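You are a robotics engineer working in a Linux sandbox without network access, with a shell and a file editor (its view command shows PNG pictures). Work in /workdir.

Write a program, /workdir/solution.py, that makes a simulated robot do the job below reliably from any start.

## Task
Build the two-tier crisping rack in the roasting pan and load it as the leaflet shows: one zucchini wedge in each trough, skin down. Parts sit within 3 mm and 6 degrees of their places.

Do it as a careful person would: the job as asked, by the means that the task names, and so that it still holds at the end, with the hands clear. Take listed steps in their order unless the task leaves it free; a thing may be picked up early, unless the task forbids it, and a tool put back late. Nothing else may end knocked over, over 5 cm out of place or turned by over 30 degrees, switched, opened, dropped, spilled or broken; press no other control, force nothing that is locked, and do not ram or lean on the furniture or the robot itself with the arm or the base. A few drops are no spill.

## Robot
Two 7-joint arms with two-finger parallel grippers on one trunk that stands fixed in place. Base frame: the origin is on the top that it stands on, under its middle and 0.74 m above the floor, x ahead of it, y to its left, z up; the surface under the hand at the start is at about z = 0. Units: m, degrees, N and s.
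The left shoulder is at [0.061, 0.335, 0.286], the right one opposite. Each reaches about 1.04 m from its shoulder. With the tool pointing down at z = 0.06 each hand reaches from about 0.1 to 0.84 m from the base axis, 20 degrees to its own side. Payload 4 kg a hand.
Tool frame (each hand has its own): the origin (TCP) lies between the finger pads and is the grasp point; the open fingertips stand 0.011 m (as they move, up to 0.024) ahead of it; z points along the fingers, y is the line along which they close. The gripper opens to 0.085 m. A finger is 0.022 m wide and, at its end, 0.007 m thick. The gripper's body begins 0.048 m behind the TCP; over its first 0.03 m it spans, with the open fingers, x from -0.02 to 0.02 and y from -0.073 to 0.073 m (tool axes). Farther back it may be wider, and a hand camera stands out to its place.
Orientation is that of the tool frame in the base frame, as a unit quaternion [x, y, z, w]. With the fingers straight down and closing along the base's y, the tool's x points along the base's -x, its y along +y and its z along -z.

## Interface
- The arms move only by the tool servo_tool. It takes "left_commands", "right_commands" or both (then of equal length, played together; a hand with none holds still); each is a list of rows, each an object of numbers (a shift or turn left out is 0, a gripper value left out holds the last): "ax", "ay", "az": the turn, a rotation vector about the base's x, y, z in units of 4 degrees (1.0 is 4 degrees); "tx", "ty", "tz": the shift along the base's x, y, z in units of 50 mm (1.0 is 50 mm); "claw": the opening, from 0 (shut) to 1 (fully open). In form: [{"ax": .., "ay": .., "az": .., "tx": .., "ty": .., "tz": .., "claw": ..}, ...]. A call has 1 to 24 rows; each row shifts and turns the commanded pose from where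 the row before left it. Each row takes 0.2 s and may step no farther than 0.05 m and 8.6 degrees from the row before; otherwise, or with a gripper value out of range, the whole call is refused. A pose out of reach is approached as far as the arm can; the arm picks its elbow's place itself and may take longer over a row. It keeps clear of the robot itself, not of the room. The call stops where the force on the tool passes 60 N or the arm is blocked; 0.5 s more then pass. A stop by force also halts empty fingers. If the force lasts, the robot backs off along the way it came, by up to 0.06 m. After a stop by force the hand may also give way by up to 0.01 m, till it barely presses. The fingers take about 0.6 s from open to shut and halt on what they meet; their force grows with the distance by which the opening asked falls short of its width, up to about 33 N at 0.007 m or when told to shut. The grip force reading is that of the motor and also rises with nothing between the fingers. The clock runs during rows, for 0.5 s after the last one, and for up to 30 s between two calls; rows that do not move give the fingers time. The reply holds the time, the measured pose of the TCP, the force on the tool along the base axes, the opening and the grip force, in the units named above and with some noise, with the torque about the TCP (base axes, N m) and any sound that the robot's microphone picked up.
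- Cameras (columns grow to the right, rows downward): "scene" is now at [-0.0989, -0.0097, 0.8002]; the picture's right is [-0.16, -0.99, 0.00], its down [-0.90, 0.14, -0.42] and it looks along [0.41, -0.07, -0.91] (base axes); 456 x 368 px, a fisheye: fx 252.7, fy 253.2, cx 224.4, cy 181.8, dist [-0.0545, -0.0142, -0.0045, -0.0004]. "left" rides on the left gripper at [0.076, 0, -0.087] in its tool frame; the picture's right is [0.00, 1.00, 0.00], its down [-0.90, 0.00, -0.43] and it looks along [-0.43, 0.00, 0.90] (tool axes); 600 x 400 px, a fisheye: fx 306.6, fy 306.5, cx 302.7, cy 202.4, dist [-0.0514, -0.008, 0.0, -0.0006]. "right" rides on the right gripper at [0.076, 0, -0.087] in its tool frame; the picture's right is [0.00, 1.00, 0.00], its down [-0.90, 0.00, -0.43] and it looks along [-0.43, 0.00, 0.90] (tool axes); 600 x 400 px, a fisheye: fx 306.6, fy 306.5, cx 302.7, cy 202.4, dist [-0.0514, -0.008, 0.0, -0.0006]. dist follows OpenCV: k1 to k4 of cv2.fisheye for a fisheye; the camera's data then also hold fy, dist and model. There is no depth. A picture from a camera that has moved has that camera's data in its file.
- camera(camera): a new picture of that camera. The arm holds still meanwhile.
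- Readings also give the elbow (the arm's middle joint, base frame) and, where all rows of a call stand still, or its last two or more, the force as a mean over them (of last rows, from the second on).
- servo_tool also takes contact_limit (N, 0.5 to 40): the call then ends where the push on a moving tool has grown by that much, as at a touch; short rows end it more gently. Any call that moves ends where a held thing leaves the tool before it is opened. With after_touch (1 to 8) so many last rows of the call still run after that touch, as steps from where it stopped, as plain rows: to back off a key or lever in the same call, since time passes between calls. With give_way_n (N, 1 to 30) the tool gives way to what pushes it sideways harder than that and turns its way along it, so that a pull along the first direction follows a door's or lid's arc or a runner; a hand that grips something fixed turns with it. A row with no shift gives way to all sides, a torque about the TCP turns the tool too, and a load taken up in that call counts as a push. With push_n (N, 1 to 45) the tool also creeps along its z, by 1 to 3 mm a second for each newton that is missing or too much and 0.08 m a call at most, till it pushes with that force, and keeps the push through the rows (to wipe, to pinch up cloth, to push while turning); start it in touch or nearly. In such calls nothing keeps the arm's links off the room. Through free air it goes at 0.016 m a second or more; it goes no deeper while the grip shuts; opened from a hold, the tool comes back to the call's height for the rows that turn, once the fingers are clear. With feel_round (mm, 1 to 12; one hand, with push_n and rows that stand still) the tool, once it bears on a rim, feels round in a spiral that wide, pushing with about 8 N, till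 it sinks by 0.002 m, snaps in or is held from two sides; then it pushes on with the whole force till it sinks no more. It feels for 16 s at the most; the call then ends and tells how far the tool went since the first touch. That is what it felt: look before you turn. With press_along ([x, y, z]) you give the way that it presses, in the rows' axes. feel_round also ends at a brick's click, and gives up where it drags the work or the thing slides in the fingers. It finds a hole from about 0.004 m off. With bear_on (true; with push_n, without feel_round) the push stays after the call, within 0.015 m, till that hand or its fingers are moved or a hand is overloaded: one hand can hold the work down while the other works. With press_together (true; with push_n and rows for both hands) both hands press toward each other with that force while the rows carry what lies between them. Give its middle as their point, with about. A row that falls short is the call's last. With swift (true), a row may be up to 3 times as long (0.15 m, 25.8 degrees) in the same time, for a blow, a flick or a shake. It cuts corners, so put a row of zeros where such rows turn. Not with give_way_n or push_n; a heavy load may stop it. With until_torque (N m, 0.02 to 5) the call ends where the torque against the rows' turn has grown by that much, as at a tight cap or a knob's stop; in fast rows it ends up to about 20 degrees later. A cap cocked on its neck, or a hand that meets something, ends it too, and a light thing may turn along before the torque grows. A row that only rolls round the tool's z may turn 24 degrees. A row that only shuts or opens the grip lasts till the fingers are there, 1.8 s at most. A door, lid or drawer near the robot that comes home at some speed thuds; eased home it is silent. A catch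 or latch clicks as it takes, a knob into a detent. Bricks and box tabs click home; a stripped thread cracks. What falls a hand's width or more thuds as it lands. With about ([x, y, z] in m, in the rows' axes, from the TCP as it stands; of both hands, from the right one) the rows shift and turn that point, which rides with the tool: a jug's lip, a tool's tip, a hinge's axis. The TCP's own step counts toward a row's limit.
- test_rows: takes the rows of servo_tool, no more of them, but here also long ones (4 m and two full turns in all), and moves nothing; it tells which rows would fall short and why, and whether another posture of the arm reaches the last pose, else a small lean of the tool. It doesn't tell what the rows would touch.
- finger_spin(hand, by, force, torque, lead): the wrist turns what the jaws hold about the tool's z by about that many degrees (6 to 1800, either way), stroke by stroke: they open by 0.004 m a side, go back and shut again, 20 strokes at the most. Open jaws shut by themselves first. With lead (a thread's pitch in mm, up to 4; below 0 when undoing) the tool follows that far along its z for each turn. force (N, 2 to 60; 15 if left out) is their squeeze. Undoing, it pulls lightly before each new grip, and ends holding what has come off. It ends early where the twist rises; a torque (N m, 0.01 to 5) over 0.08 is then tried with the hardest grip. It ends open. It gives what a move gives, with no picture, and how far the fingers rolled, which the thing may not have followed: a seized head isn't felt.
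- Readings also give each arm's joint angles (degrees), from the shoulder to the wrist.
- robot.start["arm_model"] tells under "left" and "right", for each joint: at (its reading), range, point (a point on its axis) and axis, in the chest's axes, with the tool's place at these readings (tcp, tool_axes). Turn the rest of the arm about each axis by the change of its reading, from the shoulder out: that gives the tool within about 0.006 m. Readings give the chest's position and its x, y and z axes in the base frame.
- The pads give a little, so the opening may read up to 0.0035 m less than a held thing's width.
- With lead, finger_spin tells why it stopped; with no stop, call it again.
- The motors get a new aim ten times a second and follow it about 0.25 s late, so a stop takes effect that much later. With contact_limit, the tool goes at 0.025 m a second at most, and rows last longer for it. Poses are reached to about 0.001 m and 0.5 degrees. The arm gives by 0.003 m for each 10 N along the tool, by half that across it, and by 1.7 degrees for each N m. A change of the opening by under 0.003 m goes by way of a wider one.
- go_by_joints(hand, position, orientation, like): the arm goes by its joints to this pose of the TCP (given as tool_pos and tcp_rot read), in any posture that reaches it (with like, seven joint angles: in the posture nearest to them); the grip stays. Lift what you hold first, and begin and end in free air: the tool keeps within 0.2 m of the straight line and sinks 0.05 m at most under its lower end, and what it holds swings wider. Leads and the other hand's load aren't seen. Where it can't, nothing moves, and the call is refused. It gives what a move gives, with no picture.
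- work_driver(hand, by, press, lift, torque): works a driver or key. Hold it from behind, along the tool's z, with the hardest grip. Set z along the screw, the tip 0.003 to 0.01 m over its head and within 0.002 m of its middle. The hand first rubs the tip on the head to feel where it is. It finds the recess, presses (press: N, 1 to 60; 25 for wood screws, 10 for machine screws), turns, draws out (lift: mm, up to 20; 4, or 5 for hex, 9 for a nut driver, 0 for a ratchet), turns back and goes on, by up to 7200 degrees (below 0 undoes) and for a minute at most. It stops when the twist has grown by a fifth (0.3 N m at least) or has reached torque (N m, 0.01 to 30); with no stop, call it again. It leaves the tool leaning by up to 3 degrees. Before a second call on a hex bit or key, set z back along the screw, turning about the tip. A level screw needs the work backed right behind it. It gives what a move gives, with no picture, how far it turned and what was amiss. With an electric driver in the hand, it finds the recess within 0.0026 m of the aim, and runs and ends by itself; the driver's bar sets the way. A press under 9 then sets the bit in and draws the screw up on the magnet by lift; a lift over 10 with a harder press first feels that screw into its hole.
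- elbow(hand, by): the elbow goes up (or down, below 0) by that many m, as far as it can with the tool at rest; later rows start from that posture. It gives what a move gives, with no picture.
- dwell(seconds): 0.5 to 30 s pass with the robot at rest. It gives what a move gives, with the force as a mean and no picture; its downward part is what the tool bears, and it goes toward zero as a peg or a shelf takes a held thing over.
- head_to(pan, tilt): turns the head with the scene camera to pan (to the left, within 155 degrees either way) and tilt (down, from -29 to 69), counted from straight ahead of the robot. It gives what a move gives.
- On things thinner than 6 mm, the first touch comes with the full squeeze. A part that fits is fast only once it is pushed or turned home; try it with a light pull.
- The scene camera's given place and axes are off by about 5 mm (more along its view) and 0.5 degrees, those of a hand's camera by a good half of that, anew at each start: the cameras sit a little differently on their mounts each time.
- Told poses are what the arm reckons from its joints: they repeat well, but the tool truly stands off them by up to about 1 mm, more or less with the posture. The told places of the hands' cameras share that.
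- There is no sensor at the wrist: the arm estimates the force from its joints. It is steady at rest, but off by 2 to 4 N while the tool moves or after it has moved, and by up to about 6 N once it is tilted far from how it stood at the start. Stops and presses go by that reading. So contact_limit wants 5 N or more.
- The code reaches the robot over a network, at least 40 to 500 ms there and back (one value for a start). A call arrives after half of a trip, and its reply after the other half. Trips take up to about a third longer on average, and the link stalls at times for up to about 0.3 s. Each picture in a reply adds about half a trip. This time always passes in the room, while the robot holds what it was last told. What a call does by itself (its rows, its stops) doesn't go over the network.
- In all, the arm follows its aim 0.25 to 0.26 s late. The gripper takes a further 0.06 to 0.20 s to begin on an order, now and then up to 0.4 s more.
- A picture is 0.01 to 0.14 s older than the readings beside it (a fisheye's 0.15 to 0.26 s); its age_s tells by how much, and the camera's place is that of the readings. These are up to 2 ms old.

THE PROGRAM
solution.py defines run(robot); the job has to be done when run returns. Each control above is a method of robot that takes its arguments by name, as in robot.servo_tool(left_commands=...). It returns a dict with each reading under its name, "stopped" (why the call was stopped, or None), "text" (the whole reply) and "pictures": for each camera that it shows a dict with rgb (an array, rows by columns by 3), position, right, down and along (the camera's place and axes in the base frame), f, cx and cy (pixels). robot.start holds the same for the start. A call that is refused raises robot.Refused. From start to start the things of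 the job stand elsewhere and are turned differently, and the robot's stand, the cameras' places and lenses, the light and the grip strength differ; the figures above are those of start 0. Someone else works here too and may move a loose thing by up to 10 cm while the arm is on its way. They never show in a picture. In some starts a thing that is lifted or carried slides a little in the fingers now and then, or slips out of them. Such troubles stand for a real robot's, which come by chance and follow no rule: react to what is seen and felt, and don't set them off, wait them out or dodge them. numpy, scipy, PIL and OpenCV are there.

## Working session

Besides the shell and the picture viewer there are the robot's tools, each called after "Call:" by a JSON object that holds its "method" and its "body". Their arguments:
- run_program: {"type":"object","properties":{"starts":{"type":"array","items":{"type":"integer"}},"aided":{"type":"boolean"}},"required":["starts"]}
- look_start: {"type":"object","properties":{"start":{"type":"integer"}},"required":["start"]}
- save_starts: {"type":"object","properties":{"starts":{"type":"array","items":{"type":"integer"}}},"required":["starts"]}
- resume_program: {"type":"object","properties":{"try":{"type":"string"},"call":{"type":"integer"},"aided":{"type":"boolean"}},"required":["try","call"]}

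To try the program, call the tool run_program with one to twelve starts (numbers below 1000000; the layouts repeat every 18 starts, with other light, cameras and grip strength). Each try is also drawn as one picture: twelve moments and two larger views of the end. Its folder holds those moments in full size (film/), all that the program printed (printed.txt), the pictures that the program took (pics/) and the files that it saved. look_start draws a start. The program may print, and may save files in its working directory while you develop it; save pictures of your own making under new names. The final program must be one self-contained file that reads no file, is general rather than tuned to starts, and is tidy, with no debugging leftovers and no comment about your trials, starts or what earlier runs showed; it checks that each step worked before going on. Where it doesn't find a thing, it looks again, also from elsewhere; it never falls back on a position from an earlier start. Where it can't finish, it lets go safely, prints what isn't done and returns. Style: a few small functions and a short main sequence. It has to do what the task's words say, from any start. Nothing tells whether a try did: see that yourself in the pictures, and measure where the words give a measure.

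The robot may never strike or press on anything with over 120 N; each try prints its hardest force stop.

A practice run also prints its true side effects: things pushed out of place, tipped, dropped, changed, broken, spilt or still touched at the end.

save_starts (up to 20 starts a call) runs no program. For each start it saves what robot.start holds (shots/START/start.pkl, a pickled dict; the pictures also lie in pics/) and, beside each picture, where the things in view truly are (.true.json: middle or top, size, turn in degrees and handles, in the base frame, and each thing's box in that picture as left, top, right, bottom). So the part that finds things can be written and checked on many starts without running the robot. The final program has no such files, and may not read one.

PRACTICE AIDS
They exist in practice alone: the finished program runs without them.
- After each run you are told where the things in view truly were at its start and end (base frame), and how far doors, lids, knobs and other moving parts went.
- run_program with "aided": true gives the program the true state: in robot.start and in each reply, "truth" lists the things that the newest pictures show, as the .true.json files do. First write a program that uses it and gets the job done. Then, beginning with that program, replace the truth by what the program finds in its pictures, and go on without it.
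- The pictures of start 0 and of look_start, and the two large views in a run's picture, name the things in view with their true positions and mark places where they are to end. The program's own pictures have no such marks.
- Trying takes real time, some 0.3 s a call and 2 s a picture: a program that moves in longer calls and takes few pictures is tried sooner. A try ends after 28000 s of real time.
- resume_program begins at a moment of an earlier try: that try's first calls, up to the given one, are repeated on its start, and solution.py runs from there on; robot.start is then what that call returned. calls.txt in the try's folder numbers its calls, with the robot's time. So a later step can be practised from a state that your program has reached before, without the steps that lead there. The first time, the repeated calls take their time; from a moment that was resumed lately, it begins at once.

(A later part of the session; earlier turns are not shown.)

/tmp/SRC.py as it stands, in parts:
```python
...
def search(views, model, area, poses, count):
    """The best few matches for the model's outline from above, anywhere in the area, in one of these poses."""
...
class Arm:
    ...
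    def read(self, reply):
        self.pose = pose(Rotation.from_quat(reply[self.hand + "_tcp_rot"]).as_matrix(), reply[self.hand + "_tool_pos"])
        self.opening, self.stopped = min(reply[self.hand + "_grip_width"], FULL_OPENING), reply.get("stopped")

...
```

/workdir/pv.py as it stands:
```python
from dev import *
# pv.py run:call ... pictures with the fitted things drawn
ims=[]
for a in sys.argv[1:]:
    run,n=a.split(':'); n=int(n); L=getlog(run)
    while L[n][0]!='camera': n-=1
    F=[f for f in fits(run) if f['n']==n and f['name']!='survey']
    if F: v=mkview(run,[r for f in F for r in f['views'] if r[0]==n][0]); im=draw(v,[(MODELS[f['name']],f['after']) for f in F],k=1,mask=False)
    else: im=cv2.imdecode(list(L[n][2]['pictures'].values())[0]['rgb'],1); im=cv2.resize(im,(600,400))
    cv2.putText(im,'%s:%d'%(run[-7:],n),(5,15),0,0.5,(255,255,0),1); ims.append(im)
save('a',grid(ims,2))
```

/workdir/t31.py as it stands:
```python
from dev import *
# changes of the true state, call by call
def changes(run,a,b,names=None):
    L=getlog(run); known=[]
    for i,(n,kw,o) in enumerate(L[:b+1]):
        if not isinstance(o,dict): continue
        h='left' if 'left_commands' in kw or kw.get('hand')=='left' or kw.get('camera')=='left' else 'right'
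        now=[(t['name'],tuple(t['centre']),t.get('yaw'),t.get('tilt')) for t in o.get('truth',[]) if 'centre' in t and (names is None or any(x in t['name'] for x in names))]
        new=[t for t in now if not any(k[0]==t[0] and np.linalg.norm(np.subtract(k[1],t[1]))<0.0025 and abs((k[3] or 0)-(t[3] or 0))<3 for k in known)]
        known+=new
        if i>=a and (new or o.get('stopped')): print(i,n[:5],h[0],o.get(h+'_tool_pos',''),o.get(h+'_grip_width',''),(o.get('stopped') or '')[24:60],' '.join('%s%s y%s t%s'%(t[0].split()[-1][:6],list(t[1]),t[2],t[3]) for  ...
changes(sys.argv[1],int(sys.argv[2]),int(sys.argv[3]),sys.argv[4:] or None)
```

View /workdir/v/a.png

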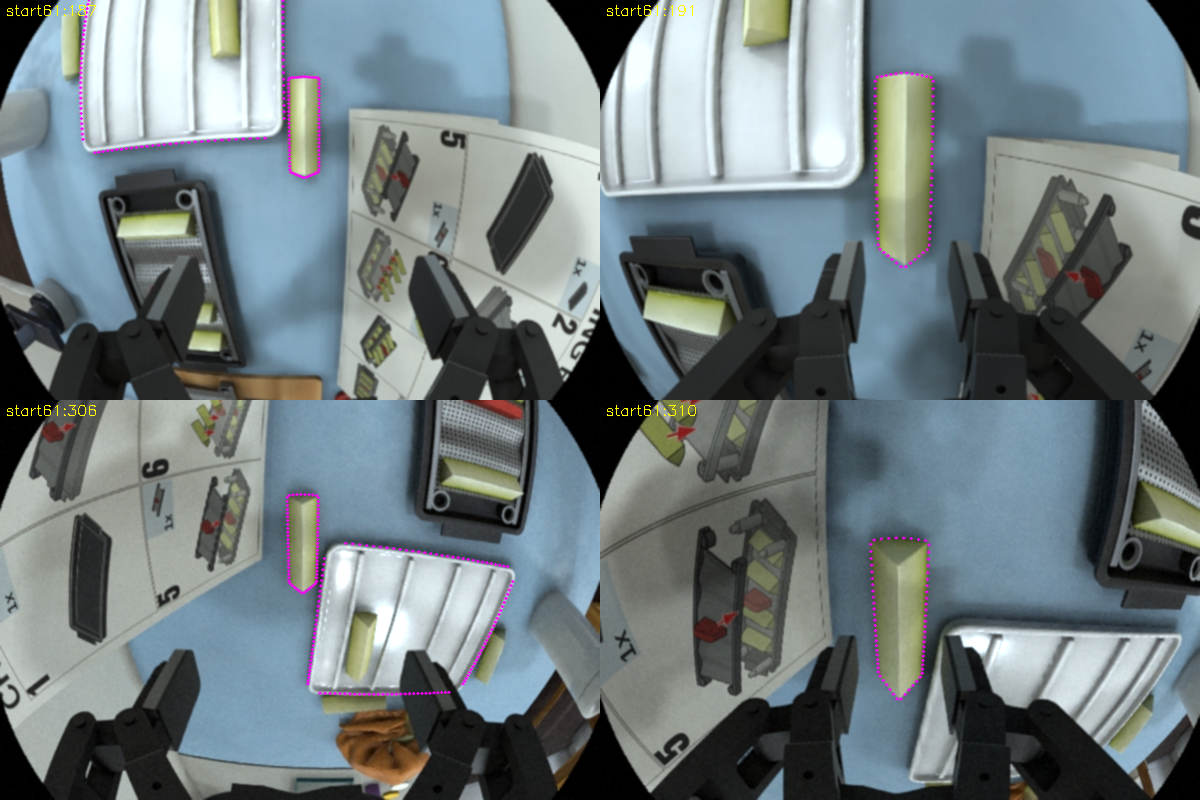

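```bash
cd /workdir && cat > t80.py <<'E'
import glob,re,collections
rows=[]
for d in sorted(glob.glob('runs/0[3-5]*')):
    try: N=open(d+'/notes.txt').read().splitlines()
    except: continue
    for i,l in enumerate(N):
        m=re.search(r'PICK wedge (\w+) cost (\S+) \[(.*)\] yaw (\S+) lean (\d+) off (\S+)',l)
        if not m: continue
        gap=force=w=None; res='?'; held=[]
        for k in N[i+1:i+40]:
            if 'PICK' in k or 'SHOVE' in k: break
            g=re.search(r'lower gap (\S+)',k)
            if g and gap is None: gap=float(g[1])
            g=re.search(r'grip 0.026 -> (\S+) (\S+)',k)
            if g and force is None: w,force=float(g[1]),float(g[2])
            g=re.search(r'fit wedge held \d \S+ \w+ \[(.*)\] \[(.*)\] err',k)
            if g: held.append(float(g[2].split(',')[1]))
            if 'SEATED' in k: res='ok'; break
            if 'TROUBLE' in k: res=k[18:90]; break
        if force: rows.append((abs(int(m[6])),int(m[5]),d[5:],l[:4],float(m[3].split(',')[2]),gap,w,force,held[:1],res))
st=collections.defaultdict(lambda:[0,0])
for r in rows: st[r[0]][0]+=1; st[r[0]][1]+=r[-1]!='ok'
print(dict(st))
for r in sorted(rows):
    if r[-1]!='ok' or r[0]>=20: print(*r)
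E
python3 t80.py; ls runs | tail -70 | tr '\n' ' '; grep -h "side eff\|dent" -r runs/*/printed.txt | sort | uniq -c | head
```

```text
{0: [65, 5], 10: [43, 4], 20: [18, 5], 32: [5, 0], 1: [1, 0], 21: [11, 1], 31: [1, 1], 30: [4, 1], 9: [1, 0], 42: [1, 0], 22: [1, 0]}
0 0 030_start11 240  0.012 -1.7 0.0273 0.1 [] the wedge slipped in the fingers
0 0 050_start69 125  0.002 0.5 0.0305 6.9 [0.0] the wedge slipped in the fingers
0 7 041_start10 860  -0.0 -1.1 0.0304 12.7 [] the left hand did not get there: stopped in row 5 (left hand): the held 
0 7 041_start10 951  -0.004 0.2 0.0304 12.4 [] the left hand did not get there: stopped in row 15 (left hand): the held
0 7 050_start63 562  -0.002 -0.1 0.0305 17.3 [] the left hand did not get there: stopped in row 2 (left hand): the held 
10 7 030_start13 179  0.0 -1.5 0.0304 12.5 [] the right hand did not get there: stopped in row 8 (right hand): the hel
10 7 050_start61 589  -0.002 0.3 0.0304 14.9 [] the left hand did not get there: stopped in row 6 (left hand): the held 
10 7 050_start69 285  0.004 0.4 0.0307 8.4 [-0.0] the wedge slipped in the fingers
10 7 050_start69 816  0.002 -0.5 0.0307 8.1 [] the right hand did not get there: stopped in row 3 (right hand): the hel
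20 0 030_start13 727  0.011 -0.2 0.0304 12.3 [-1.3] ok
20 0 039_start15 283  -0.001 -0.3 0.0304 12.0 [-0.9] ok
20 0 050_start69 904  0.003 0.0 0.0307 8.2 [1.3] ok
20 7 030_start11 358  -0.0 -1.0 0.0304 12.4 [0.1] ok
20 7 030_start12 414  0.016 -2.2 0.0304 12.8 [0.3] ok
20 7 030_start12 582  0.004 0.2 0.0287 7.1 [1.3] ok
20 7 030_start8 176  -0.001 0.5 0.03 14.5 [1.9] the wedge has slid too far in the fingers
20 7 030_start8 366  0.0 0.7 0.03 15.6 [1.3] the wedge has slid too far in the fingers
20 7 038_start11 215  -0.001 -0.5 0.0304 14.2 [-0.5] ok
20 7 039_start15 1377 0.006 -0.5 0.0304 11.7 [1.0] ok
20 7 039_start15 1405 -0.001 1.2 0.0304 12.5 [0.7] ok
20 7 039_start16 559  0.014 -1.0 0.0299 16.0 [-0.9] ok
20 7 039_start17 532  -0.0 -0.7 0.0304 14.6 [0.6] ok
20 7 039_start7 768  -0.0 -0.6 0.0304 14.1 [-1.4] ok
20 7 050_start61 300  -0.001 0.7 0.0304 13.7 [] the left hand did not get there: stopped in row 7 (left hand): the held 
20 7 050_start61 395  -0.0 0.9 0.03 14.0 [] the left hand did not get there: stopped in row 6 (left hand): the held 
20 7 050_start61 501  -0.001 0.6 0.0304 13.2 [] the left hand did not get there: stopped in row 7 (left hand): the held 
20 7 050_start65 182  -0.0 -0.3 0.0305 15.3 [0.2] ok
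21 14 030_start12 631  0.0 -0.2 0.0304 13.0 [-0.2] ok
21 14 030_start13 1024 0.001 0.4 0.0304 12.9 [-2.9] ok
21 14 030_start14 693  0.014 -2.0 0.0304 11.6 [-2.6] ok
21 14 030_start9 494  0.003 -1.0 0.0304 15.5 [2.7] ok
21 14 038_start10 176  0.013 -1.7 0.0304 12.5 [-1.7] ok
21 14 038_start11 818  0.0 -0.1 0.0304 12.3 [0.9] ok
21 14 039_start10 176  0.013 -2.3 0.0304 12.2 [0.8] ok
21 14 039_start16 588  0.012 -1.9 0.0299 16.1 [1.0] ok
21 14 039_start17 560  0.013 -1.6 0.0304 15.4 [-2.9] ok
21 14 039_start7 1341 0.0 -1.3 0.0304 14.2 [-0.0] ok
21 14 050_start63 685  -0.001 1.1 0.0305 13.8 [] the right hand did not get there: stopped in row 24 (right hand): the he
22 21 041_start10 1046 0.003 -1.6 0.0304 12.1 [1.0] ok
30 7 030_start9 465  -0.002 -0.1 0.0304 15.4 [0.4] ok
30 7 039_start7 213  -0.001 -0.2 0.0304 13.9 [-0.2] ok
30 7 039_start9 532  -0.001 0.3 0.0304 15.9 [0.7] ok
30 7 050_start61 182  0.001 0.8 0.0304 14.6 [] the right hand did not get there: stopped in row 6 (right hand): the hel
31 14 030_start14 897  0.006 2.9 0.0296 8.5 [] the right hand did not get there: stopped in row 4 (right hand): the hel
32 21 030_start11 728  0.001 -1.3 0.0304 13.5 [0.7] ok
32 21 030_start8 996  0.011 -1.7 0.0303 14.7 [0.1] ok
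32 21 038_start11 600  0.0 -1.4 0.0304 12.9 [0.7] ok
32 21 039_start9 641  0.0 -0.5 0.0304 14.9 [0.3] ok
32 21 050_start65 561  0.0 -1.6 0.0305 14.9 [0.4] ok
42 21 039_start7 1280 0.0 -0.0 0.0304 11.8 [-0.8] ok
013_start1 013_start2 013_start3 013_start4 013_start5 013_start6 013_start7 014_start0 015_start0 016_start0 017_start0 018_start0 019_start0 019_start10 019_start13 019_start5 020_start10 020_start13 020_start5 021_start10 022_start5 023_start5 024_start5 025_start5 026_start5 027_start10 027_start5 028_start10 028_start5 029_start0 029_start13 029_start5 030_start11 030_start12 030_start13 030_start14 030_start8 030_start9 031_start11 031_start7 031_start9 032_start13 033_start13 034_start13 035_start13 036_start13 037_start10 037_start11 038_start10 038_start11 039_start10 039_start15 039_start16 039_start17 039_start7 039_start9 040_start10 041_start10 042_start9 043_start9 044_start9 045_start9 046_start9 047_start9 048_start9 049_start9 050_start61 050_start63 050_start65 050_start69       2     self.identify(self.tour())
      2   File "solution.py", line 1605, in _ident
```

```bash
cd /workdir && cat src/c_models.py; sed -n 95,190p src/a_geom.py
```

```text
# ---------------------------------------------------------------- the things, each in its own frame

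Model = namedtuple("Model", "edges channel sign contrast blur name freedom balls", defaults=[0.001, None, None, None])

PAN_FLOOR, PLATTER_FLOOR, PLATTER_RIM = 0.004, 0.0055, 0.015
TRAY_HEIGHT = 0.016
HANDLE_TOP = 0.048
SOCKETS = [(x, y) for x in (-0.048, 0.048) for y in (-0.12, 0.12)]
TROUGHS = (-0.036, 0.036, -0.087, 0.087)
TROUGH_FLOOR, TROUGH_DEPTH = 0.0075, 0.0055
POST_BODY, POST_LENGTH, POST_RADIUS = 0.046, 0.074, 0.0095
WEDGE_LENGTH, WEDGE_RADIUS, WEDGE_HALF_ANGLE = 0.0995, 0.029, 32.2
ON_SIDE = shift(y=-WEDGE_RADIUS / 2) @ pose(rot(X, 90 + WEDGE_HALF_ANGLE)) @ shift(z=-WEDGE_RADIUS)  # the ridge points to -y
LEAFLET_TOP = np.array([0.125, 0, 0.265])


def pad_edges(eye):
    """The outline of the open finger pads, in the tool's axes and counted from the hand camera."""
    edges = []
    for s in SIGNS:
        edges += [line((-0.0109, s * 0.0427, -0.018), (-0.0109, s * 0.0427, 0.007), -s * Y, 16),
                  line((-0.007, s * 0.0427, 0.0112), (0.007, s * 0.0427, 0.0112), -s * Y, 10),
                  line((0.0087, s * 0.0437, 0.0112), (0.0087, s * 0.0482, 0.0112), Z, 6),
                  line((0.0109, s * 0.0492, 0.003), (0.0109, s * 0.0492, 0.007), s * Y, 4)]
    return np.vstack(edges) - np.r_[HAND_CAMERA, np.zeros(6)]


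def pan_edges(eye):
    """The rim's outline where it hides the wall; the origin is under the pan's middle, y runs along it."""
    edges = []
    for s in SIGNS:
        edges += [line((s * 0.0762, -0.13, 0.023), (s * 0.0762, 0.13, 0.023), s * X, 30),
                  line((-0.036, s * 0.1576, 0.023), (0.036, s * 0.1576, 0.023), s * Y, 14)]
        edges += [line((k * 0.046, s * 0.1433, 0.023), (k * 0.064, s * 0.1433, 0.023), s * Y, 4) for k in SIGNS]
    edges = np.vstack(edges)
    slant = ((eye - edges[:, :3]) * edges[:, 6:]).sum(1) / eye[2]
    return edges[(slant > -1) & (slant < 0.15)]


def tray_edges(eye):
    """The bright tops of sockets and rails; the origin is under the tray's middle, y runs along it."""
    edges = [ring((x, y, TRAY_HEIGHT), radius, 16) for x, y in SOCKETS for radius in (-0.008, 0.011)]
    for s, (x, outward) in product(SIGNS, ((0.057, -X), (0.063, X))):
        edges.append(line((s * x, -0.105, TRAY_HEIGHT), (s * x, 0.105, TRAY_HEIGHT), s * outward, 16))
    return np.vstack(edges)


def handle_edges(eye):
    """The outline of a tray's red handle, in the tray's frame."""
    edges = []
    for s in SIGNS:
        z = HANDLE_TOP if s * eye[1] < 0.006 else 0.014
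        edges.append(line((-0.02, s * 0.006, z), (0.02, s * 0.006, z), s * Y, 12))
        x, z = (0.026, 0.0445) if s * eye[0] < 0.04 else (0.031, 0.014)
        edges.append(line((s * x, -0.005, z), (s * x, 0.005, z), s * X, 6))
    return np.vstack(edges)


def post_edges(eye):
    """What shows of a post's outline and shoulders; the origin is its middle, z runs along it."""
    facing, bearing = np.sign(eye[2]) or 1, np.degrees(np.arctan2(eye[1], eye[0]))
    shoulder, tip = facing * Z * POST_BODY / 2, facing * Z * POST_LENGTH / 2
    edges = [ring(shoulder, POST_RADIUS, 24), ring(tip, 0.0035, 8), ring(-shoulder, POST_RADIUS, 6, bearing - 70, bearing + 70)]
    for s, (radius, start, end, count) in product(SIGNS, ((POST_RADIUS, -0.02, 0.02, 12), (0.0055, 0.025, 0.033, 3),
                                                           (0.0055, -0.033, -0.025, 3))):
        if np.hypot(*eye[:2]) > 0.2 * abs(eye[2]):
            side = rot(Z, bearing + s * np.degrees(np.arccos(radius / np.hypot(*eye[:2])))) @ X
            edges.append(line(radius * side + start * Z, radius * side + end * Z, side, count))
    edges = np.vstack(edges)
    rays = edges[:, None, :3] + unit(eye - edges[:, :3])[:, None] * np.arange(0.001, 0.07, 0.002)[:, None]
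    radius = np.select([abs(rays[..., 2]) < POST_BODY / 2, abs(rays[..., 2]) < POST_LENGTH / 2], [POST_RADIUS, 0.0055])
    return edges[(np.hypot(rays[..., 0], rays[..., 1]) > radius - 0.0003).all(1)]


def shine_edges(eye):
    """The grey stripe that a lying post mirrors upward."""
    return np.vstack([line((0, s * 0.007, -0.023), (0, s * 0.007, 0.023), s * Y, 14) for s in SIGNS] +
                     [line((0, s * 0.004, k * 0.025), (0, s * 0.003, k * 0.036), s * Y, 4) for s in SIGNS for k in SIGNS] +
                     [line((0, -0.003, k * 0.037), (0, 0.003, k * 0.037), k * Z, 3) for k in SIGNS])


def wedge_edges(eye, half_angle=WEDGE_HALF_ANGLE, skin=False):
    """A wedge's outline and, with skin, that of its skin; the origin is in the middle of the skin, x runs along it."""
    a = np.radians(np.linspace(-half_angle, half_angle, 5))
    corners = np.r_[WEDGE_RADIUS * np.c_[0 * a, np.sin(a), 1 - np.cos(a)], [WEDGE_RADIUS * Z]]
    following, half = np.roll(corners, -1, axis=0), X * WEDGE_LENGTH / 2
    normals = unit(np.cross(following - corners, X))
    facing = ((eye - corners) * normals).sum(1) > 0
    edges = []
    for k, (corner, after) in enumerate(zip(corners, following)):
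        if facing[k] != facing[k - 1]:
            edges.append(line(corner - half, corner + half, unit(normals[k] + normals[k - 1]), 24))
        elif skin and facing[k] and k in (0, 4):
            edges.append(line(corner - half, corner + half, unit(corners[2] - corner), 24))
        for s in SIGNS:
            if facing[k] != (s * eye[0] > half[0]):
                edges.append(line(corner + s * half, after + s * half, unit(normals[k] + s * X), 2 if k < 4 else 6))
    return np.vstack(edges)


def platter_edges(eye):
    """The outline of the platter that the wedges are served on; its ribs run along y."""
    return np.vstack([line((s * 0.128, -0.1, 0.014), (s * 0.128, 0.1, 0.014), s * X, 30) for s in SIGNS] +
                     [line((-0.112, s * 0.116, 0.014), (0.112, s * 0.116, 0.014), s * Y, 30) for s in SIGNS])


def leaflet_edges(eye):
    """The foot of the standing leaflet; the origin is its middle, and the leaflet leans toward x."""
    return np.vstack([line(-0.205 * Y, 0.205 * Y, -unit(LEAFLET_TOP), 40)] +
                     [line(s * 0.21 * Y, s * 0.21 * Y + LEAFLET_TOP / 3, s * Y, 10) for s in SIGNS])


def frame_balls(x, y, top, radius):
    """Balls round a rectangle's edge, inside these half sizes."""
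    corners = np.array([(1, 1), (-1, 1), (-1, -1), (1, -1), (1, 1)]) * (x - radius, y - radius)
    return np.vstack([chain((*a, top - radius), (*b, top - radius), radius, int(np.hypot(*(b - a)) / radius / 1.4))
                      for a, b in zip(corners, corners[1:])])


PADS = Model(pad_edges, "grey", 1, 3)
HANDLE = Model(handle_edges, "red", -1, 3, 0.0015)
CAP = Model(lambda eye: ring(Z * POST_BODY / 2, POST_RADIUS, 24), "tint", 1, 2, 0.0015)
SOCKET = Model(lambda eye: ring(-Z * POST_BODY / 2, -0.008, 24), "grey", -1, 3)
SHINE = Model(shine_edges, "tint", 1, 2, 0.0015)
PAN = Model(pan_edges, "cold", 1, 2, 0.003, "roasting pan", (0.004, 0.004, 0, 0, 0, 2),
            np.vstack([frame_balls(0.0755, 0.144, 0.024, 0.004)] +
                      [chain((-0.036, s * 0.152, 0.018), (0.036, s * 0.152, 0.018), 0.006, 9) for s in SIGNS]))
TRAY = Model(tray_edges, "grey", -1, 3, 0.001, "tray", (0.003, 0.003, 0.002, 0.5, 0.5, 2),
             np.r_[frame_balls(0.064, 0.131, TRAY_HEIGHT, 0.004), chain((-0.023, 0, 0.042), (0.023, 0, 0.042), 0.006, 7)])
POST = Model(post_edges, "colour", 0, 3, 0.001, "post", (0.003, 0.003, 0.002, 2, 2, 0.01),
             np.r_[chain(-0.016 * Z, 0.016 * Z, POST_RADIUS, 5), chain(-0.0315 * Z, 0.0315 * Z, 0.0055, 2)])
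HELD_POST = POST._replace(edges=lambda eye: np.r_[post_edges(eye), ring(np.sign(eye[2]) * Z * POST_LENGTH / 2, 0.0035, 16)],
                          contrast=6)
WEDGE = Model(wedge_edges, "green", -1, 5, 0.0025, "wedge", (0.005, 0.004, 0.005, 6, 8, 5),
              np.vstack([chain((-0.04, 0, 0.01), (0.04, 0, 0.01), 0.01, 9)] +
                        [chain((-0.047, y, z), (0.047, y, z), 0.003, 16) for y, z in ((-0.012, 0.005), (0.012, 0.005), (0, 0.025))]))
FALLEN = Model(partial(wedge_edges, skin=True), "cold", 1, 2.5, 0.0025, "fallen wedge", (0.005, 0.003, 0.003, 0.7, 3, 3), WEDGE.balls)
FALLEN_OUTLINE = WEDGE._replace(channel="blue", sign=1, contrast=1.5)
HELD_WEDGE = WEDGE._replace(edges=partial(wedge_edges, half_angle=31.3))  # between the fingers it looks narrower
PLATTER = Model(platter_edges, "tint", 1, 2, 0.003, "platter", (0.004, 0.004, 0, 0, 0, 2),
                np.vstack([frame_balls(0.128, 0.116, PLATTER_RIM, 0.003)] +
                          [chain((x, -0.11, 0.011), (x, 0.11, 0.011), 0.002, 56) for x in (-0.09, -0.03, 0.03, 0.09)]))
LEAFLET = Model(leaflet_edges, "tint", 1, 2, 0.003, "leaflet", (0.005, 0.02, 0, 0, 0, 2),
                np.vstack([chain((0.012, y, 0), LEAFLET_TOP + (0.012, y, -0.006), 0.012, 18) for y in np.linspace(-0.2, 0.2, 22)]))
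CLOTH = Model(None, "red", -1, 3, name="cloth", balls=np.zeros((0, 4)))
def clearance(balls, others, rise=0.0):
    """The least gap between two sets of balls while the first is raised by up to rise."""
    others = others[((others[:, :2] > balls[:, :2].min(0) - 0.12) & (others[:, :2] < balls[:, :2].max(0) + 0.12)).all(1)]
    above = np.maximum(abs(balls[:, 2, None] + rise / 2 - others[:, 2]) - rise / 2, 0)
    gaps = np.sqrt(cdist(balls[:, :2], others[:, :2], "sqeuclidean") + above ** 2) - balls[:, 3, None] - others[:, 3]
    return gaps.min(initial=0.1)


# ---------------------------------------------------------------- the robot's body

SIDE = {"left": 1, "right": -1}
UPPER_ARM, FOREARM, WRIST_TO_TCP = 0.4208, 0.3143, 0.3095
FULL_OPENING = 0.085
HAND_CAMERA = np.array([0.076, 0, -0.087])
MAST = np.r_[chain((0, 0, 0), (0, 0, 0.11), 0.047, 6), chain((0, 0, 0.14), (-0.1, 0, 0.8), 0.04, 20)]


def shoulder(hand):
    return np.array([0.06, 0.33 * SIDE[hand], 0.286])


def arm_base(hand):
    return np.r_[chain(shoulder(hand) * [1, 1, 0], shoulder(hand), 0.05, 12), [(*shoulder(hand), 0.07)]]


def solve_arm(hand, tool):
    """Swing, lift, bend and three wrist angles of the elbow-up posture."""
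    d = tool[:3, 3] - WRIST_TO_TCP * tool[:3, 2] - shoulder(hand)
    bend = np.arccos(np.clip((d @ d - UPPER_ARM ** 2 - FOREARM ** 2) / (2 * UPPER_ARM * FOREARM), -1, 1))
    lift = np.arctan2(np.hypot(*d[:2]), d[2]) - np.arctan2(FOREARM * np.sin(bend), UPPER_ARM + FOREARM * np.cos(bend))
    swing = np.arctan2(d[1], d[0])
    M = (turn(Z * swing) @ turn(Y * (lift + bend))).T @ tool[:3, :3] * [-1, -1, 1]
    wrist = np.arctan2(M[1, 2], M[0, 2]), np.arccos(np.clip(M[2, 2], -1, 1)), np.arctan2(M[2, 1], -M[2, 0])
    return np.degrees([swing, lift, bend, *wrist])


def arm_at(hand, q):
    """The tool's pose and balls along both links for these angles."""
    upper = rot(Z, q[0]) @ rot(Y, q[1])
    fore = upper @ rot(Y, q[2])
    R = fore @ rot(Z, q[3]) @ rot(Y, q[4]) @ rot(Z, q[5] + 180)
    elbow = shoulder(hand) + UPPER_ARM * upper[:, 2]
    wrist = elbow + FOREARM * fore[:, 2]
    links = np.r_[chain(shoulder(hand), elbow, 0.058, 9)[1:], chain(elbow, wrist, 0.05, 8)]
    return pose(R, wrist + WRIST_TO_TCP * R[:, 2]), links


def joint_margin(q):
    return np.minimum(q - (-120, -45, 14, -110, 12, -162), (120, 105, 143, 110, 112, 162) - q).min()


def pointing_down(p, yaw, lean=0):
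    """A tool pose; at yaw 0 the camera is on the far side, and a lean above 0 lowers it."""
    return pose(rot(Z, yaw) @ rot(Y, lean) @ np.diag([1.0, -1, -1]), p)


def fingertip(opening):
    """How far the fingertips stand ahead of the TCP."""
    return np.sqrt(0.0575 ** 2 - (opening / 2 - 0.0057) ** 2) - 0.033


@lru_cache
def finger_balls(opening):
    y, z = opening / 2, fingertip(opening)
    return np.vstack([chain((-0.0075, s * (y + 0.0035), z - 0.0035), (0.0075, s * (y + 0.0035), z - 0.0035), 0.0035, 4)
                      for s in SIGNS] +
                     [chain((x, s * (y + 0.0065), z - 0.0125), (x, s * (y + 0.0065), z - 0.035), 0.0068, 4)
                      for s in SIGNS for x in (-0.0055, 0.0055)])


@lru_cache
def hand_balls(opening):
    """The linkage, the gripper's body, the camera and the wrist, in the tool frame."""
    y, z = opening / 2, fingertip(opening)
    balls = [chain((0, 0, -0.085), (0, 0, -0.28), 0.044, 8), chain((-0.04, 0, -0.085), (-0.04, 0, -0.11), 0.02, 2),
             chain((0.04, 0, -0.112), (0.08, 0, -0.098), 0.02, 3), chain((0.055, -0.035, -0.16), (0.055, 0.035, -0.16), 0.022, 4)]
    for s, x in product(SIGNS, (-0.009, 0.009)):
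        balls += [chain((x, s * (y + 0.025), z - 0.051), (x, s * 0.062, z - 0.095), 0.008, 6),
                  chain((x * 1.3, s * (y + 0.008), z - 0.044), (x * 1.3, s * 0.0132, -0.077), 0.008, 6)]
    return np.vstack(balls)


def body_balls(hand, tool, opening=FULL_OPENING):
    return np.r_[moved(tool, hand_balls(opening)), arm_at(hand, solve_arm(hand, tool))[1]]


def overhead(hand, T, z):
    """The pose at this height, moved aside as far as the arm's reach and the other arm's column need."""
    column = chain(shoulder(hand) * [1, -1, 0], shoulder(hand) * [1, -1, 2.5], 0.06, 24)
    for x in np.arange(0, 0.15, 0.01):
        raised = shift(x) @ at_height(T, z)
        d = apply(raised, -WRIST_TO_TCP * Z) - shoulder(hand)
        raised = shift(*unit(d[:2]) * min(np.sqrt(0.725 ** 2 - d[2] ** 2) - np.hypot(*d[:2]), 0)) @ raised
        if clearance(body_balls(hand, raised), column) > 0.02:
            break
    return raised
```

```bash
cd /workdir && ls; head -50 x1.py x2.py x3.py 2>/dev/null | cut -c1-160 | head -120; ls runs | head -40 | tr '\n' ' '
```

```text
P.npy
ba0.py
cL0.npy
cR0.npy
cal.pkl
cands.pkl
cands2.pkl
cells.pkl
col.py
dbg_head.py
dbg_tail.py
dev.py
e1.py
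e2.py
e3.py
e4.py
e5.py
e6.py
e7.py
e8.py
e9.py
e_1.py
e_2.py
e_3.py
ed.py
insp.pkl
kin.py
lay.pkl
lib0.py
lib1.py
mk.sh
mot0.py
pics
pv.py
rs.py
runs
shots
solution.py
src
src_v1
src_v2
src_v3
src_v4
src_v5
start0
t1.py
t10.py
t11.py
t12.py
t13.py
t14.py
t15.py
t16.py
t17.py
t18.py
t19.py
t2.py
t20.py
t21.py
t22.py
t23.py
t24.py
t25.py
t26.py
t27.py
t28.py
t29.py
t3.py
t30.py
t31.py
t32.py
t4.py
t40.py
t41.py
t42.py
t43.py
t44.py
t45.py
t46.py
t47.py
t48.py
t49.py
t5.py
t50.py
t51.py
t52.py
t53.py
t54.py
t55.py
t56.py
t6.py
t60.py
t61.py
t62.py
t63.py
t64.py
t65.py
t66.py
t67.py
t68.py
t69.py
t7.py
t70.py
t71.py
t72.py
t73.py
t74.py
t75.py
t76.py
t77.py
t78.py
t79.py
t8.py
t80.py
t81.py
t82.py
t83.py
t9.py
v
vis0.py
viz.py
x1.py
x10.py
x11.py
x12.py
x13.py
x14.py
x15.py
x16.py
x2.py
x4.py
x5.py
x6.py
x7.py
x8.py
x9.py
xrel.py
==> x1.py <==
def run(robot):
    global _R
    _R = R = Logged(robot)
    arms = {h: Arm(R, h) for h in SIDE}
    a = arms['left']
    arms['right'].go(pointing_down((0.27, -0.55, 0.33), 0))
    def state(msg, near):
        R.camera(camera='left')
        t = min([t for t in R.truth if 'wedge' in t['name']], key=lambda t: np.linalg.norm(np.array(t['centre'][:2]) - near[:2]))
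        print(msg, t['centre'], t['yaw'], t['tilt'], t['foot_top_z'], 'w %.4f' % a.opening, R.latest['left_grasp_force'] if 'left_grasp_force' in R.latest else 
        return t
    p = np.array([0.446, -0.051, 0])
    a.go(pointing_down((0.44, -0.05, 0.2), -121))
    t = state('start', p)
    def frame(t): 
        yaw = min((t['yaw'] - 90 + k for k in (-360, -180, 0, 180, 360)), key=lambda y: abs(y + 121))
        return upright((*t['centre'][:2], 0), yaw)
    def at(z, w, y=0): return pointing_down((0, y, z), 0) @ shift(z=-fingertip(w))
    for z, sq in ((0.010, 0.0015), (0.010, 0.004), (0.016, 0.003), (0.010, 0.008)):
        W = frame(t); w = 2 * (0.029 - z) * np.tan(np.radians(32.3))
        a.grip(0.036); a.slide(W @ at(0.06, w)); a.slide(W @ at(z, w), 0.008)
        for k in range(3):
            a.grip(w - sq); print('   pinch', z, sq, 'w0 %.4f now %.4f' % (w, a.opening), R.latest['left_grasp_force'], R.latest['left_contact_force'], round(a.
        a.servo(a.rows(steps(a.pose, shift(z=0.008) @ a.pose, 0.002)))
        state('lifted', W[:3, 3]); R.dwell(seconds=4); a.read(R.latest); state('later', W[:3, 3])
        a.servo(a.rows(steps(a.pose, W @ at(z, w), 0.002))); a.grip(0.036); a.slide(W @ at(0.07, w)); t = state('down', W[:3, 3])
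    # tip it over with shut fingers
    W = frame(t); a.grip(0.0)
    a.slide(W @ at(0.06, 0, -0.025)); a.slide(W @ at(0.018, 0, -0.025), 0.01)
    a.slide(W @ at(0.018, 0, 0.02), 0.003); state('pushed', W[:3, 3])
    a.slide(W @ at(0.018, 0, 0.04), 0.003); state('pushed', W[:3, 3])
    a.slide(W @ at(0.08, 0, 0.02), 0.01); a.grip(0.085); t = state('after', W[:3, 3])

==> x2.py <==
def run(robot):
    global _R
    _R = R = Logged(robot)
    arms = {h: Arm(R, h) for h in SIDE}
    a = arms['left']
    arms['left'].go(pointing_down((0.27, 0.5, 0.33), 0))
    def force(a):
        R.dwell(seconds=0.5); a.read(R.latest); return R.latest[a.hand + '_contact_force'][2]
    for a, xy in ((arms['right'], (0.43, -0.2)), (arms['left'], (0.42, 0.02))):
      for w in (0.036, 0.012):
        a.rise(); a.go(pointing_down((*xy, 0.2), 90 * -SIDE[a.hand])); a.grip(w)
        a.slide(at_height(a.pose, 0.035)); f0 = force(a); out = []
        for k in range(9):
            a.slide(at_height(a.pose, fingertip(w) + 0.002 - 0.001 * k)); f = force(a)
            out.append('%.1f:%.1f' % ((a.pose[2, 3] - fingertip(a.opening)) * 1000, f - f0))
            if f - f0 > 8: break
        print(a.hand, w, ' '.join(out))
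      a.rise(); a.go(pointing_down((0.27, 0.5 * SIDE[a.hand], 0.33), 0))
    def state(msg, near):
        R.camera(camera='left')
        t = min([t for t in R.truth if 'wedge' in t['name']], key=lambda t: np.linalg.norm(np.array(t['centre'][:2]) - near[:2]))
        print(msg, t['centre'], t['yaw'], t['tilt'], 'w %.4f' % a.opening, a.stopped)
        return t
    p = np.array([0.446, -0.051, 0])
    a.go(pointing_down((0.44, -0.05, 0.2), -121))
    t = state('start', p)
    def frame(t): 
        yaw = min((t['yaw'] - 90 + k for k in (-360, -180, 0, 180, 360)), key=lambda y: abs(y + 121))
        return upright((*t['centre'][:2], 0), yaw)
    def at(z, w, y=0): return pointing_down((0, y, z), 0) @ shift(z=-fingertip(w))
    for way in (shift(x=-0.008), shift(y=0.012), upright((0.004, -0.012, 0), 12)):
        W = frame(t); w = 0.016
        a.grip(w); a.slide(W @ at(0.06, w)); g = a.lower(W @ at(0.008, w)); print('  tips at %.1f' % (g * 1000 + 8), a.stopped, force(a))
        S = a.pose @ inv(W @ at(0.008, w)); E = shift(z=g) @ W @ way @ at(0.008, w)
        a.servo(a.rows(steps(a.pose, E, 0.002, 2))); print('  ', a.stopped, R.latest['left_contact_force'])
        a.slide(shift(z=0.07) @ a.pose, 0.01); print('  want', (W @ way)[:2, 3].round(4), round(yaw_of(W @ way) + 90, 1)); t = state('after', W[:3, 3])
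002_start3 003_start0 004_start0 005_start0 006_start20 006_start21 006_start22 007_start36 007_start37 007_start38 007_start39 007_start41 007_start42 007_start43 007_start45 007_start48 007_start49 007_start50 007_start51 008_start40 008_start44 008_start46 008_start47 008_start52 008_start53 009_start0 009_start1 009_start4 010_start0 011_start0 012_start0 013_start0 013_start1 013_start2 013_start3 013_start4 013_start5 013_start6 013_start7 014_start0 
```

```bash
cd /workdir && python3 t31.py 050_start63 560 580 zucchini | cut -c1-220;  python3 t31.py 050_start63 685 702 zucchini | cut -c1-220; python3 t31.py 050_start69 120 146 zucchini | cut -c1-220;python3 t31.py 050_start69 285 306 zucchini | cut -c1-220; python3 t31.py 050_start69 816 831 zucchini | cut -c1-220; grep -n "PICK wedge" -A8 runs/050_start69/notes.txt | grep "PICK\|grip 0.026\|lower gap\|TROUBLE\|held" | cut -c1-150
```

```text
574 servo l [0.4122, 0.4293, 0.025] 0.0365 and): the force on the tool changed  
576 servo l [0.4124, 0.4289, 0.1605] 0.0305  wedge[0.408, 0.432, 0.149] y-134.0 t1
577 servo l [0.4127, 0.4281, 0.1602] 0.0267 and): the held thing left the tool;  wedge[0.412, 0.434, 0.143] y-134.0 t20
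578 servo l [0.4126, 0.4284, 0.1605] 0.0333  wedge[0.42, 0.446, 0.008] y44.0 t123
697 servo r [0.1385, 0.2147, 0.0252] 0.0365 hand): the force on the tool changed 
699 servo r [0.1489, 0.2141, 0.1614] 0.0293  wedge[0.15, 0.238, 0.148] y170.0 t7
700 servo r [0.264, 0.0617, 0.1609] 0.0267  hand): the held thing left the tool wedge[0.286, 0.07, 0.142] y100.0 t23
701 servo l [0.2698, 0.6882, 0.3294] 0.0848  wedge[0.285, 0.053, 0.095] y99.0 t8
120 servo l [0.3039, -0.1437, 0.0409] 0.0305  wedge[0.302, -0.144, 0.035] y-89.0 t1
121 servo l [0.3039, -0.1437, 0.041] 0.0324  wedge[0.302, -0.144, 0.026] y-89.0 t0
138 servo l [0.4597, -0.1376, 0.0246] 0.0305  wedge[0.459, -0.136, 0.015] y173.0 t0
139 servo l [0.4578, -0.1365, 0.1576] 0.0305  wedge[0.457, -0.135, 0.148] y173.0 t1
140 servo l [0.3593, -0.252, 0.1598] 0.0305  wedge[0.358, -0.252, 0.15] y-130.0 t2
141 servo l [0.2679, -0.3158, 0.1605] 0.0305  wedge[0.267, -0.316, 0.15] y-89.0 t2
144 servo l [0.3996, -0.2044, 0.1608] 0.0305  wedge[0.398, -0.204, 0.151] y-145.0 t2
145 servo l [0.4643, -0.0971, 0.161] 0.0305  wedge[0.464, -0.096, 0.151] y173.0 t0
146 servo l [0.4604, -0.1383, 0.0836] 0.0305  wedge[0.459, -0.137, 0.074] y173.0 t0
298 servo l [0.4978, 0.0584, 0.0247] 0.0307  wedge[0.505, 0.051, 0.015] y46.0 t0
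299 servo l [0.4944, 0.0572, 0.1583] 0.0305  wedge[0.501, 0.049, 0.148] y46.0 t0
300 servo l [0.3303, -0.2194, 0.1593] 0.0305  wedge[0.34, -0.22, 0.149] y81.0 t6
301 servo l [0.2572, -0.2667, 0.1601] 0.0305  wedge[0.267, -0.266, 0.15] y91.0 t7
304 servo l [0.4581, -0.0032, 0.1607] 0.0305  wedge[0.466, -0.009, 0.15] y56.0 t2
305 servo l [0.4688, 0.0859, 0.1613] 0.0305  wedge[0.476, 0.078, 0.151] y46.0 t0
306 servo l [0.4986, 0.0582, 0.0838] 0.0305  wedge[0.505, 0.05, 0.074] y45.0 t0
827 servo r [0.099, 0.0758, 0.0244] 0.0365 hand): the force on the tool changed 
829 servo r [0.0989, 0.0747, 0.0395] 0.0259 hand): the held thing left the tool; 
19: 96   157 PICK wedge left cost 0.4 [0.253, 0.001, 0.014] yaw -5 lean 0 off 0 -> wedge on the lower tray [0.0, 0.087]
24-109   183   lower gap -2.3  xy [0.6, -0.8] [-0.1, 1.1, 0.0]
25-110   184   grip 0.026 -> 0.0305 7.7
26-114   190   fit wedge held 1 0.84 OK [0.5, -0.7, 0.8] [-0.0, -0.5, -0.0] err [1.5, -0.0, -0.1] tilt 1/1
35:125   204 PICK wedge left cost 0.5 [0.456, -0.135, 0.002] yaw -96 lean 0 off 0 -> wedge on the lower tray [0.0, -0.087]
38-137   226   lower gap 0.5  xy [0.9, -0.5] [-1.1, 0.2, 2.9]
39-138   228   grip 0.026 -> 0.0305 6.9
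40-143   241   fit wedge held 1 0.29 NO [0.0, 0.0, -0.0] [0.0, 0.0, 0.0] err [-0.2, -2.2, -1.1] tilt 0/2
41-143   241 TROUBLE the wedge slipped in the fingers
43-148   257   lower gap 0.0  xy [-0.6, 0.3] [-2.5, 2.3, 3.6]
64:255   426 PICK wedge left cost 0.6 [0.458, -0.136, -0.0] yaw -97 lean 0 off 0 -> wedge on the lower tray [0.0, -0.087]
67-268   452   lower gap 0.4  xy [0.6, 0.0] [-0.7, 3.1, 4.4]
68-269   453   grip 0.026 -> 0.0305 6.9
69-274   466   fit wedge held 1 0.63 OK [-0.1, 2.0, -1.1] [0.0, 1.3, -0.4] err [1.3, -0.6, -1.5] tilt 1/1
71-277   469   fit wedge held 1 0.83 OK [0.9, 0.4, 2.5] [0.0, -2.0, 0.2] err [1.0, -0.4, 0.3] tilt 2/2
78:285   480 PICK wedge left cost 3.0 [0.5, 0.049, 0.004] yaw -45 lean 7 off -10 -> wedge on the lower tray [0.0, -0.036]
82-297   502   lower gap 0.4  xy [0.4, -0.3] [-1.0, 1.2, 2.8]
83-298   503   grip 0.026 -> 0.0307 8.4
84-303   514   fit wedge held 1 0.40 NO [0.0, 0.0, 0.0] [0.0, -0.0, -0.0] err [-1.2, -2.9, 0.4] tilt 5/7
85-303   514 TROUBLE the wedge slipped in the fingers
97:388   647 PICK wedge left cost 2.9 [0.503, 0.052, 0.004] yaw -45 lean 7 off -10 -> wedge on the lower tray [0.0, -0.036]
101-401   672   lower gap -0.8  xy [0.3, -0.1] [-1.8, 0.4, 2.1]
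102-402   673   grip 0.026 -> 0.0307 7.9
103-407   684   fit wedge held 1 0.57 OK [0.4, 0.4, -2.3] [0.0, 1.5, -0.1] err [1.1, 1.6, 1.5] tilt 5/16
105-410   687   fit wedge held 1 0.66 OK [0.0, 0.1, 0.0] [0.0, 0.2, -0.2] err [0.6, 1.8, 1.7] tilt 5/16
112:418   697 PICK wedge right cost 3.0 [0.137, 0.007, 0.01] yaw -5 lean 7 off 10 -> wedge on the lower tray [0.0, 0.036]
117-431   726   lower gap -2.6  xy [0.0, -0.7] [0.1, -1.6, 2.4]
118-432   728   grip 0.026 -> 0.0305 7.8
119-436   736   fit wedge held 1 0.90 OK [-1.3, -0.6, -1.3] [-0.0, 1.5, 0.1] err [1.3, -0.6, 1.1] tilt 5/5
304:739  1227 PICK wedge right cost 1.1 [0.185, 0.081, 0.017] yaw 155 lean 0 off 0 -> wedge on the upper tray [0.0, 0.087]
309-747  1242 TROUBLE the wedge is not where it was
314:816  1346 PICK wedge right cost 1.0 [0.091, 0.082, 0.002] yaw -26 lean 7 off 10 -> wedge on the upper tray [0.0, 0.087]
317-827  1364   lower gap -0.5 touch xy [-0.6, 0.3] [-1.9, -1.2, 2.1]
318-828  1365   grip 0.026 -> 0.0307 8.1
319-829  1366 STOP servo_tool stopped in row 3 (right hand): the held thing left the tool; the commanded pose is now the measured one
320-829  1366 TROUBLE the right hand did not get there: stopped in row 3 (right hand): the held thing left the tool; the commanded pose is now the mea
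326:904  1478 PICK wedge right cost 1.0 [0.092, 0.08, 0.003] yaw 152 lean 0 off -20 -> wedge on the upper tray [0.0, 0.087]
329-915  1498   lower gap 0.0  xy [0.7, 0.8] [0.1, -3.1, 4.4]
330-916  1500   grip 0.026 -> 0.0307 8.2
331-921  1512   fit wedge held 1 0.52 OK [1.2, 1.2, 2.2] [0.0, 1.3, 0.2] err [1.7, -0.4, 2.1] tilt 2/3
333-924  1515   fit wedge held 1 0.62 OK [-0.0, 0.1, 0.4] [0.0, 0.4, -0.2] err [1.4, -0.1, 2.7] tilt 1/4
340:932  1526 PICK wedge right cost 1.8 [0.206, 0.167, 0.014] yaw -178 lean 7 off 0 -> wedge on the upper tray [0.0, -0.087]
344-944  1550   lower gap -2.0  xy [0.2, 0.3] [-0.6, -0.5, 0.1]
345-945  1552   grip 0.026 -> 0.0305 7.8
346-950  1564   fit wedge held 1 0.83 OK [0.1, -0.6, 0.3] [0.0, -0.4, -0.1] err [0.7, -0.2, -0.0] tilt 0/2
348-953  1566   fit wedge held 1 0.90 OK [0.3, -0.0, 0.5] [0.0, -0.3, -0.1] err [0.9, -0.1, 0.6] tilt 0/2
364:983  1614 PICK wedge left cost 5.0 [0.371, 0.061, 0.006] yaw -86 lean 7 off 10 -> wedge on the upper tray [0.0, -0.036]
368-996  1641   lower gap 1.2 touch xy [-0.2, 0.9] [-1.9, 1.2, -0.1]
369-997  1642   grip 0.026 -> 0.0307 8.4
370-1001  1651   fit wedge held 1 0.47 OK [0.6, 0.7, -2.1] [-0.0, 0.7, -0.1] err [-1.3, 1.8, 1.2] tilt 5/15
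372-1004  1654   fit wedge held 1 0.66 OK [-0.4, 0.2, -0.3] [0.0, 0.5, -0.3] err [-0.5, 1.5, 0.5] tilt 5/15
379:1012  1665 PICK wedge right cost 5.4 [0.325, 0.225, 0.0] yaw -16 lean 7 off 0 -> wedge on the upper tray [0.0, 0.036]
383-1025  1698   lower gap 1.1 touch xy [0.3, 0.7] [-2.2, -1.6, 1.0]
384-1026  1699   grip 0.026 -> 0.0305 6.7
385-1031  1709   fit wedge held 1 0.63 OK [1.7, -0.2, -0.5] [-0.0, -5.5, -0.0] err [0.8, 1.5, 0.8] tilt 8/3
387-1034  1712   fit wedge held 1 0.56 OK [0.1, -0.1, -0.6] [-0.0, -0.8, 0.1] err [0.9, 1.1, 0.5] tilt 5/7
```

```bash
cd /workdir && python3 pv.py 050_start69:143 050_start69:303 050_start69:407 050_start69:1001; python3 t31.py 050_start69 398 418 zucchini | cut -c1-220; python3 t31.py 050_start69 994 1012 zucchini | cut -c1-220; cat xrel.py | head -40; grep -n "Grip(" src_v1/*.py
```

```text
403 servo l [0.502, 0.0541, 0.1589] 0.0293  wedge[0.502, 0.051, 0.145] y45.0 t11
404 servo l [0.3455, -0.2153, 0.1585] 0.0293  wedge[0.347, -0.217, 0.145] y79.0 t15
405 servo l [0.2636, -0.2698, 0.1595] 0.0293  wedge[0.266, -0.271, 0.146] y90.0 t16
408 servo l [0.3019, -0.2721, 0.0834] 0.0293  wedge[0.305, -0.273, 0.069] y91.0 t16
411 servo l [0.3022, -0.2725, 0.078] 0.0293  wedge[0.305, -0.274, 0.064] y90.0 t16
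412 servo l [0.301, -0.2697, 0.0499] 0.0293  wedge[0.304, -0.271, 0.036] y90.0 t16
413 servo l [0.3019, -0.2689, 0.0434] 0.0293  wedge[0.304, -0.27, 0.029] y91.0 t16
414 servo l [0.3022, -0.2689, 0.0437] 0.0336  wedge[0.305, -0.266, 0.026] y91.0 t1
996 servo l [0.3723, 0.038, 0.0309] 0.036 and): the force on the tool changed  
998 servo l [0.3728, 0.0378, 0.1616] 0.0288  wedge[0.374, 0.06, 0.147] y4.0 t10
999 servo l [0.3228, -0.2691, 0.1615] 0.0288  wedge[0.345, -0.271, 0.147] y-90.0 t15
1002 servo l [0.2851, -0.271, 0.1445] 0.0288  wedge[0.307, -0.272, 0.13] y-90.0 t15
1005 servo l [0.2848, -0.27, 0.1402] 0.0288  wedge[0.307, -0.271, 0.125] y-90.0 t15
1006 servo l [0.2849, -0.2686, 0.1111] 0.0288  wedge[0.307, -0.27, 0.096] y-90.0 t15
1007 servo l [0.2842, -0.2677, 0.1054] 0.0288  wedge[0.306, -0.269, 0.091] y-90.0 t15
1008 servo l [0.2842, -0.2677, 0.1055] 0.0331  wedge[0.306, -0.265, 0.088] y-89.0 t0
def run(robot):
    tr=lambda o:[(t['centre'],t['tilt']) for t in o.get('truth',[]) if t['name'] in('trough tray','zucchini wedge') and abs(t['centre'][0]-0.308)<0.01 and abs(t['centre'][1]+0.11)<0.03]
    print(tr(robot.start), robot.start['t'])
    for w in WS:
        o=robot.servo_tool(right_commands=w)
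        print(o['t'],o['right_tool_pos'],o['right_grip_width'],o['right_grasp_force'],o['right_contact_force'],tr(o))
C=lambda w,**k:dict(claw=w/0.085,**k)
src_v1/g_plan.py:8:GRIPS = {"tray": Grip(0.012, 0.022, 0, 0.018, 0.05, 2, 0.3),
src_v1/g_plan.py:9:         "post": Grip(0.019, 0.028, 0, 0.027, 0.07, 4, 0.5),
src_v1/g_plan.py:10:         "wedge": Grip(0.031, 0.036, 0.027, 0.033, 0.055, 8, 0.4)}
src_v1/g_plan.py:11:RIDGE_GRIP = Grip(0.014, 0.02, 0.014, 0.02, 0.055, 0, 0)
```

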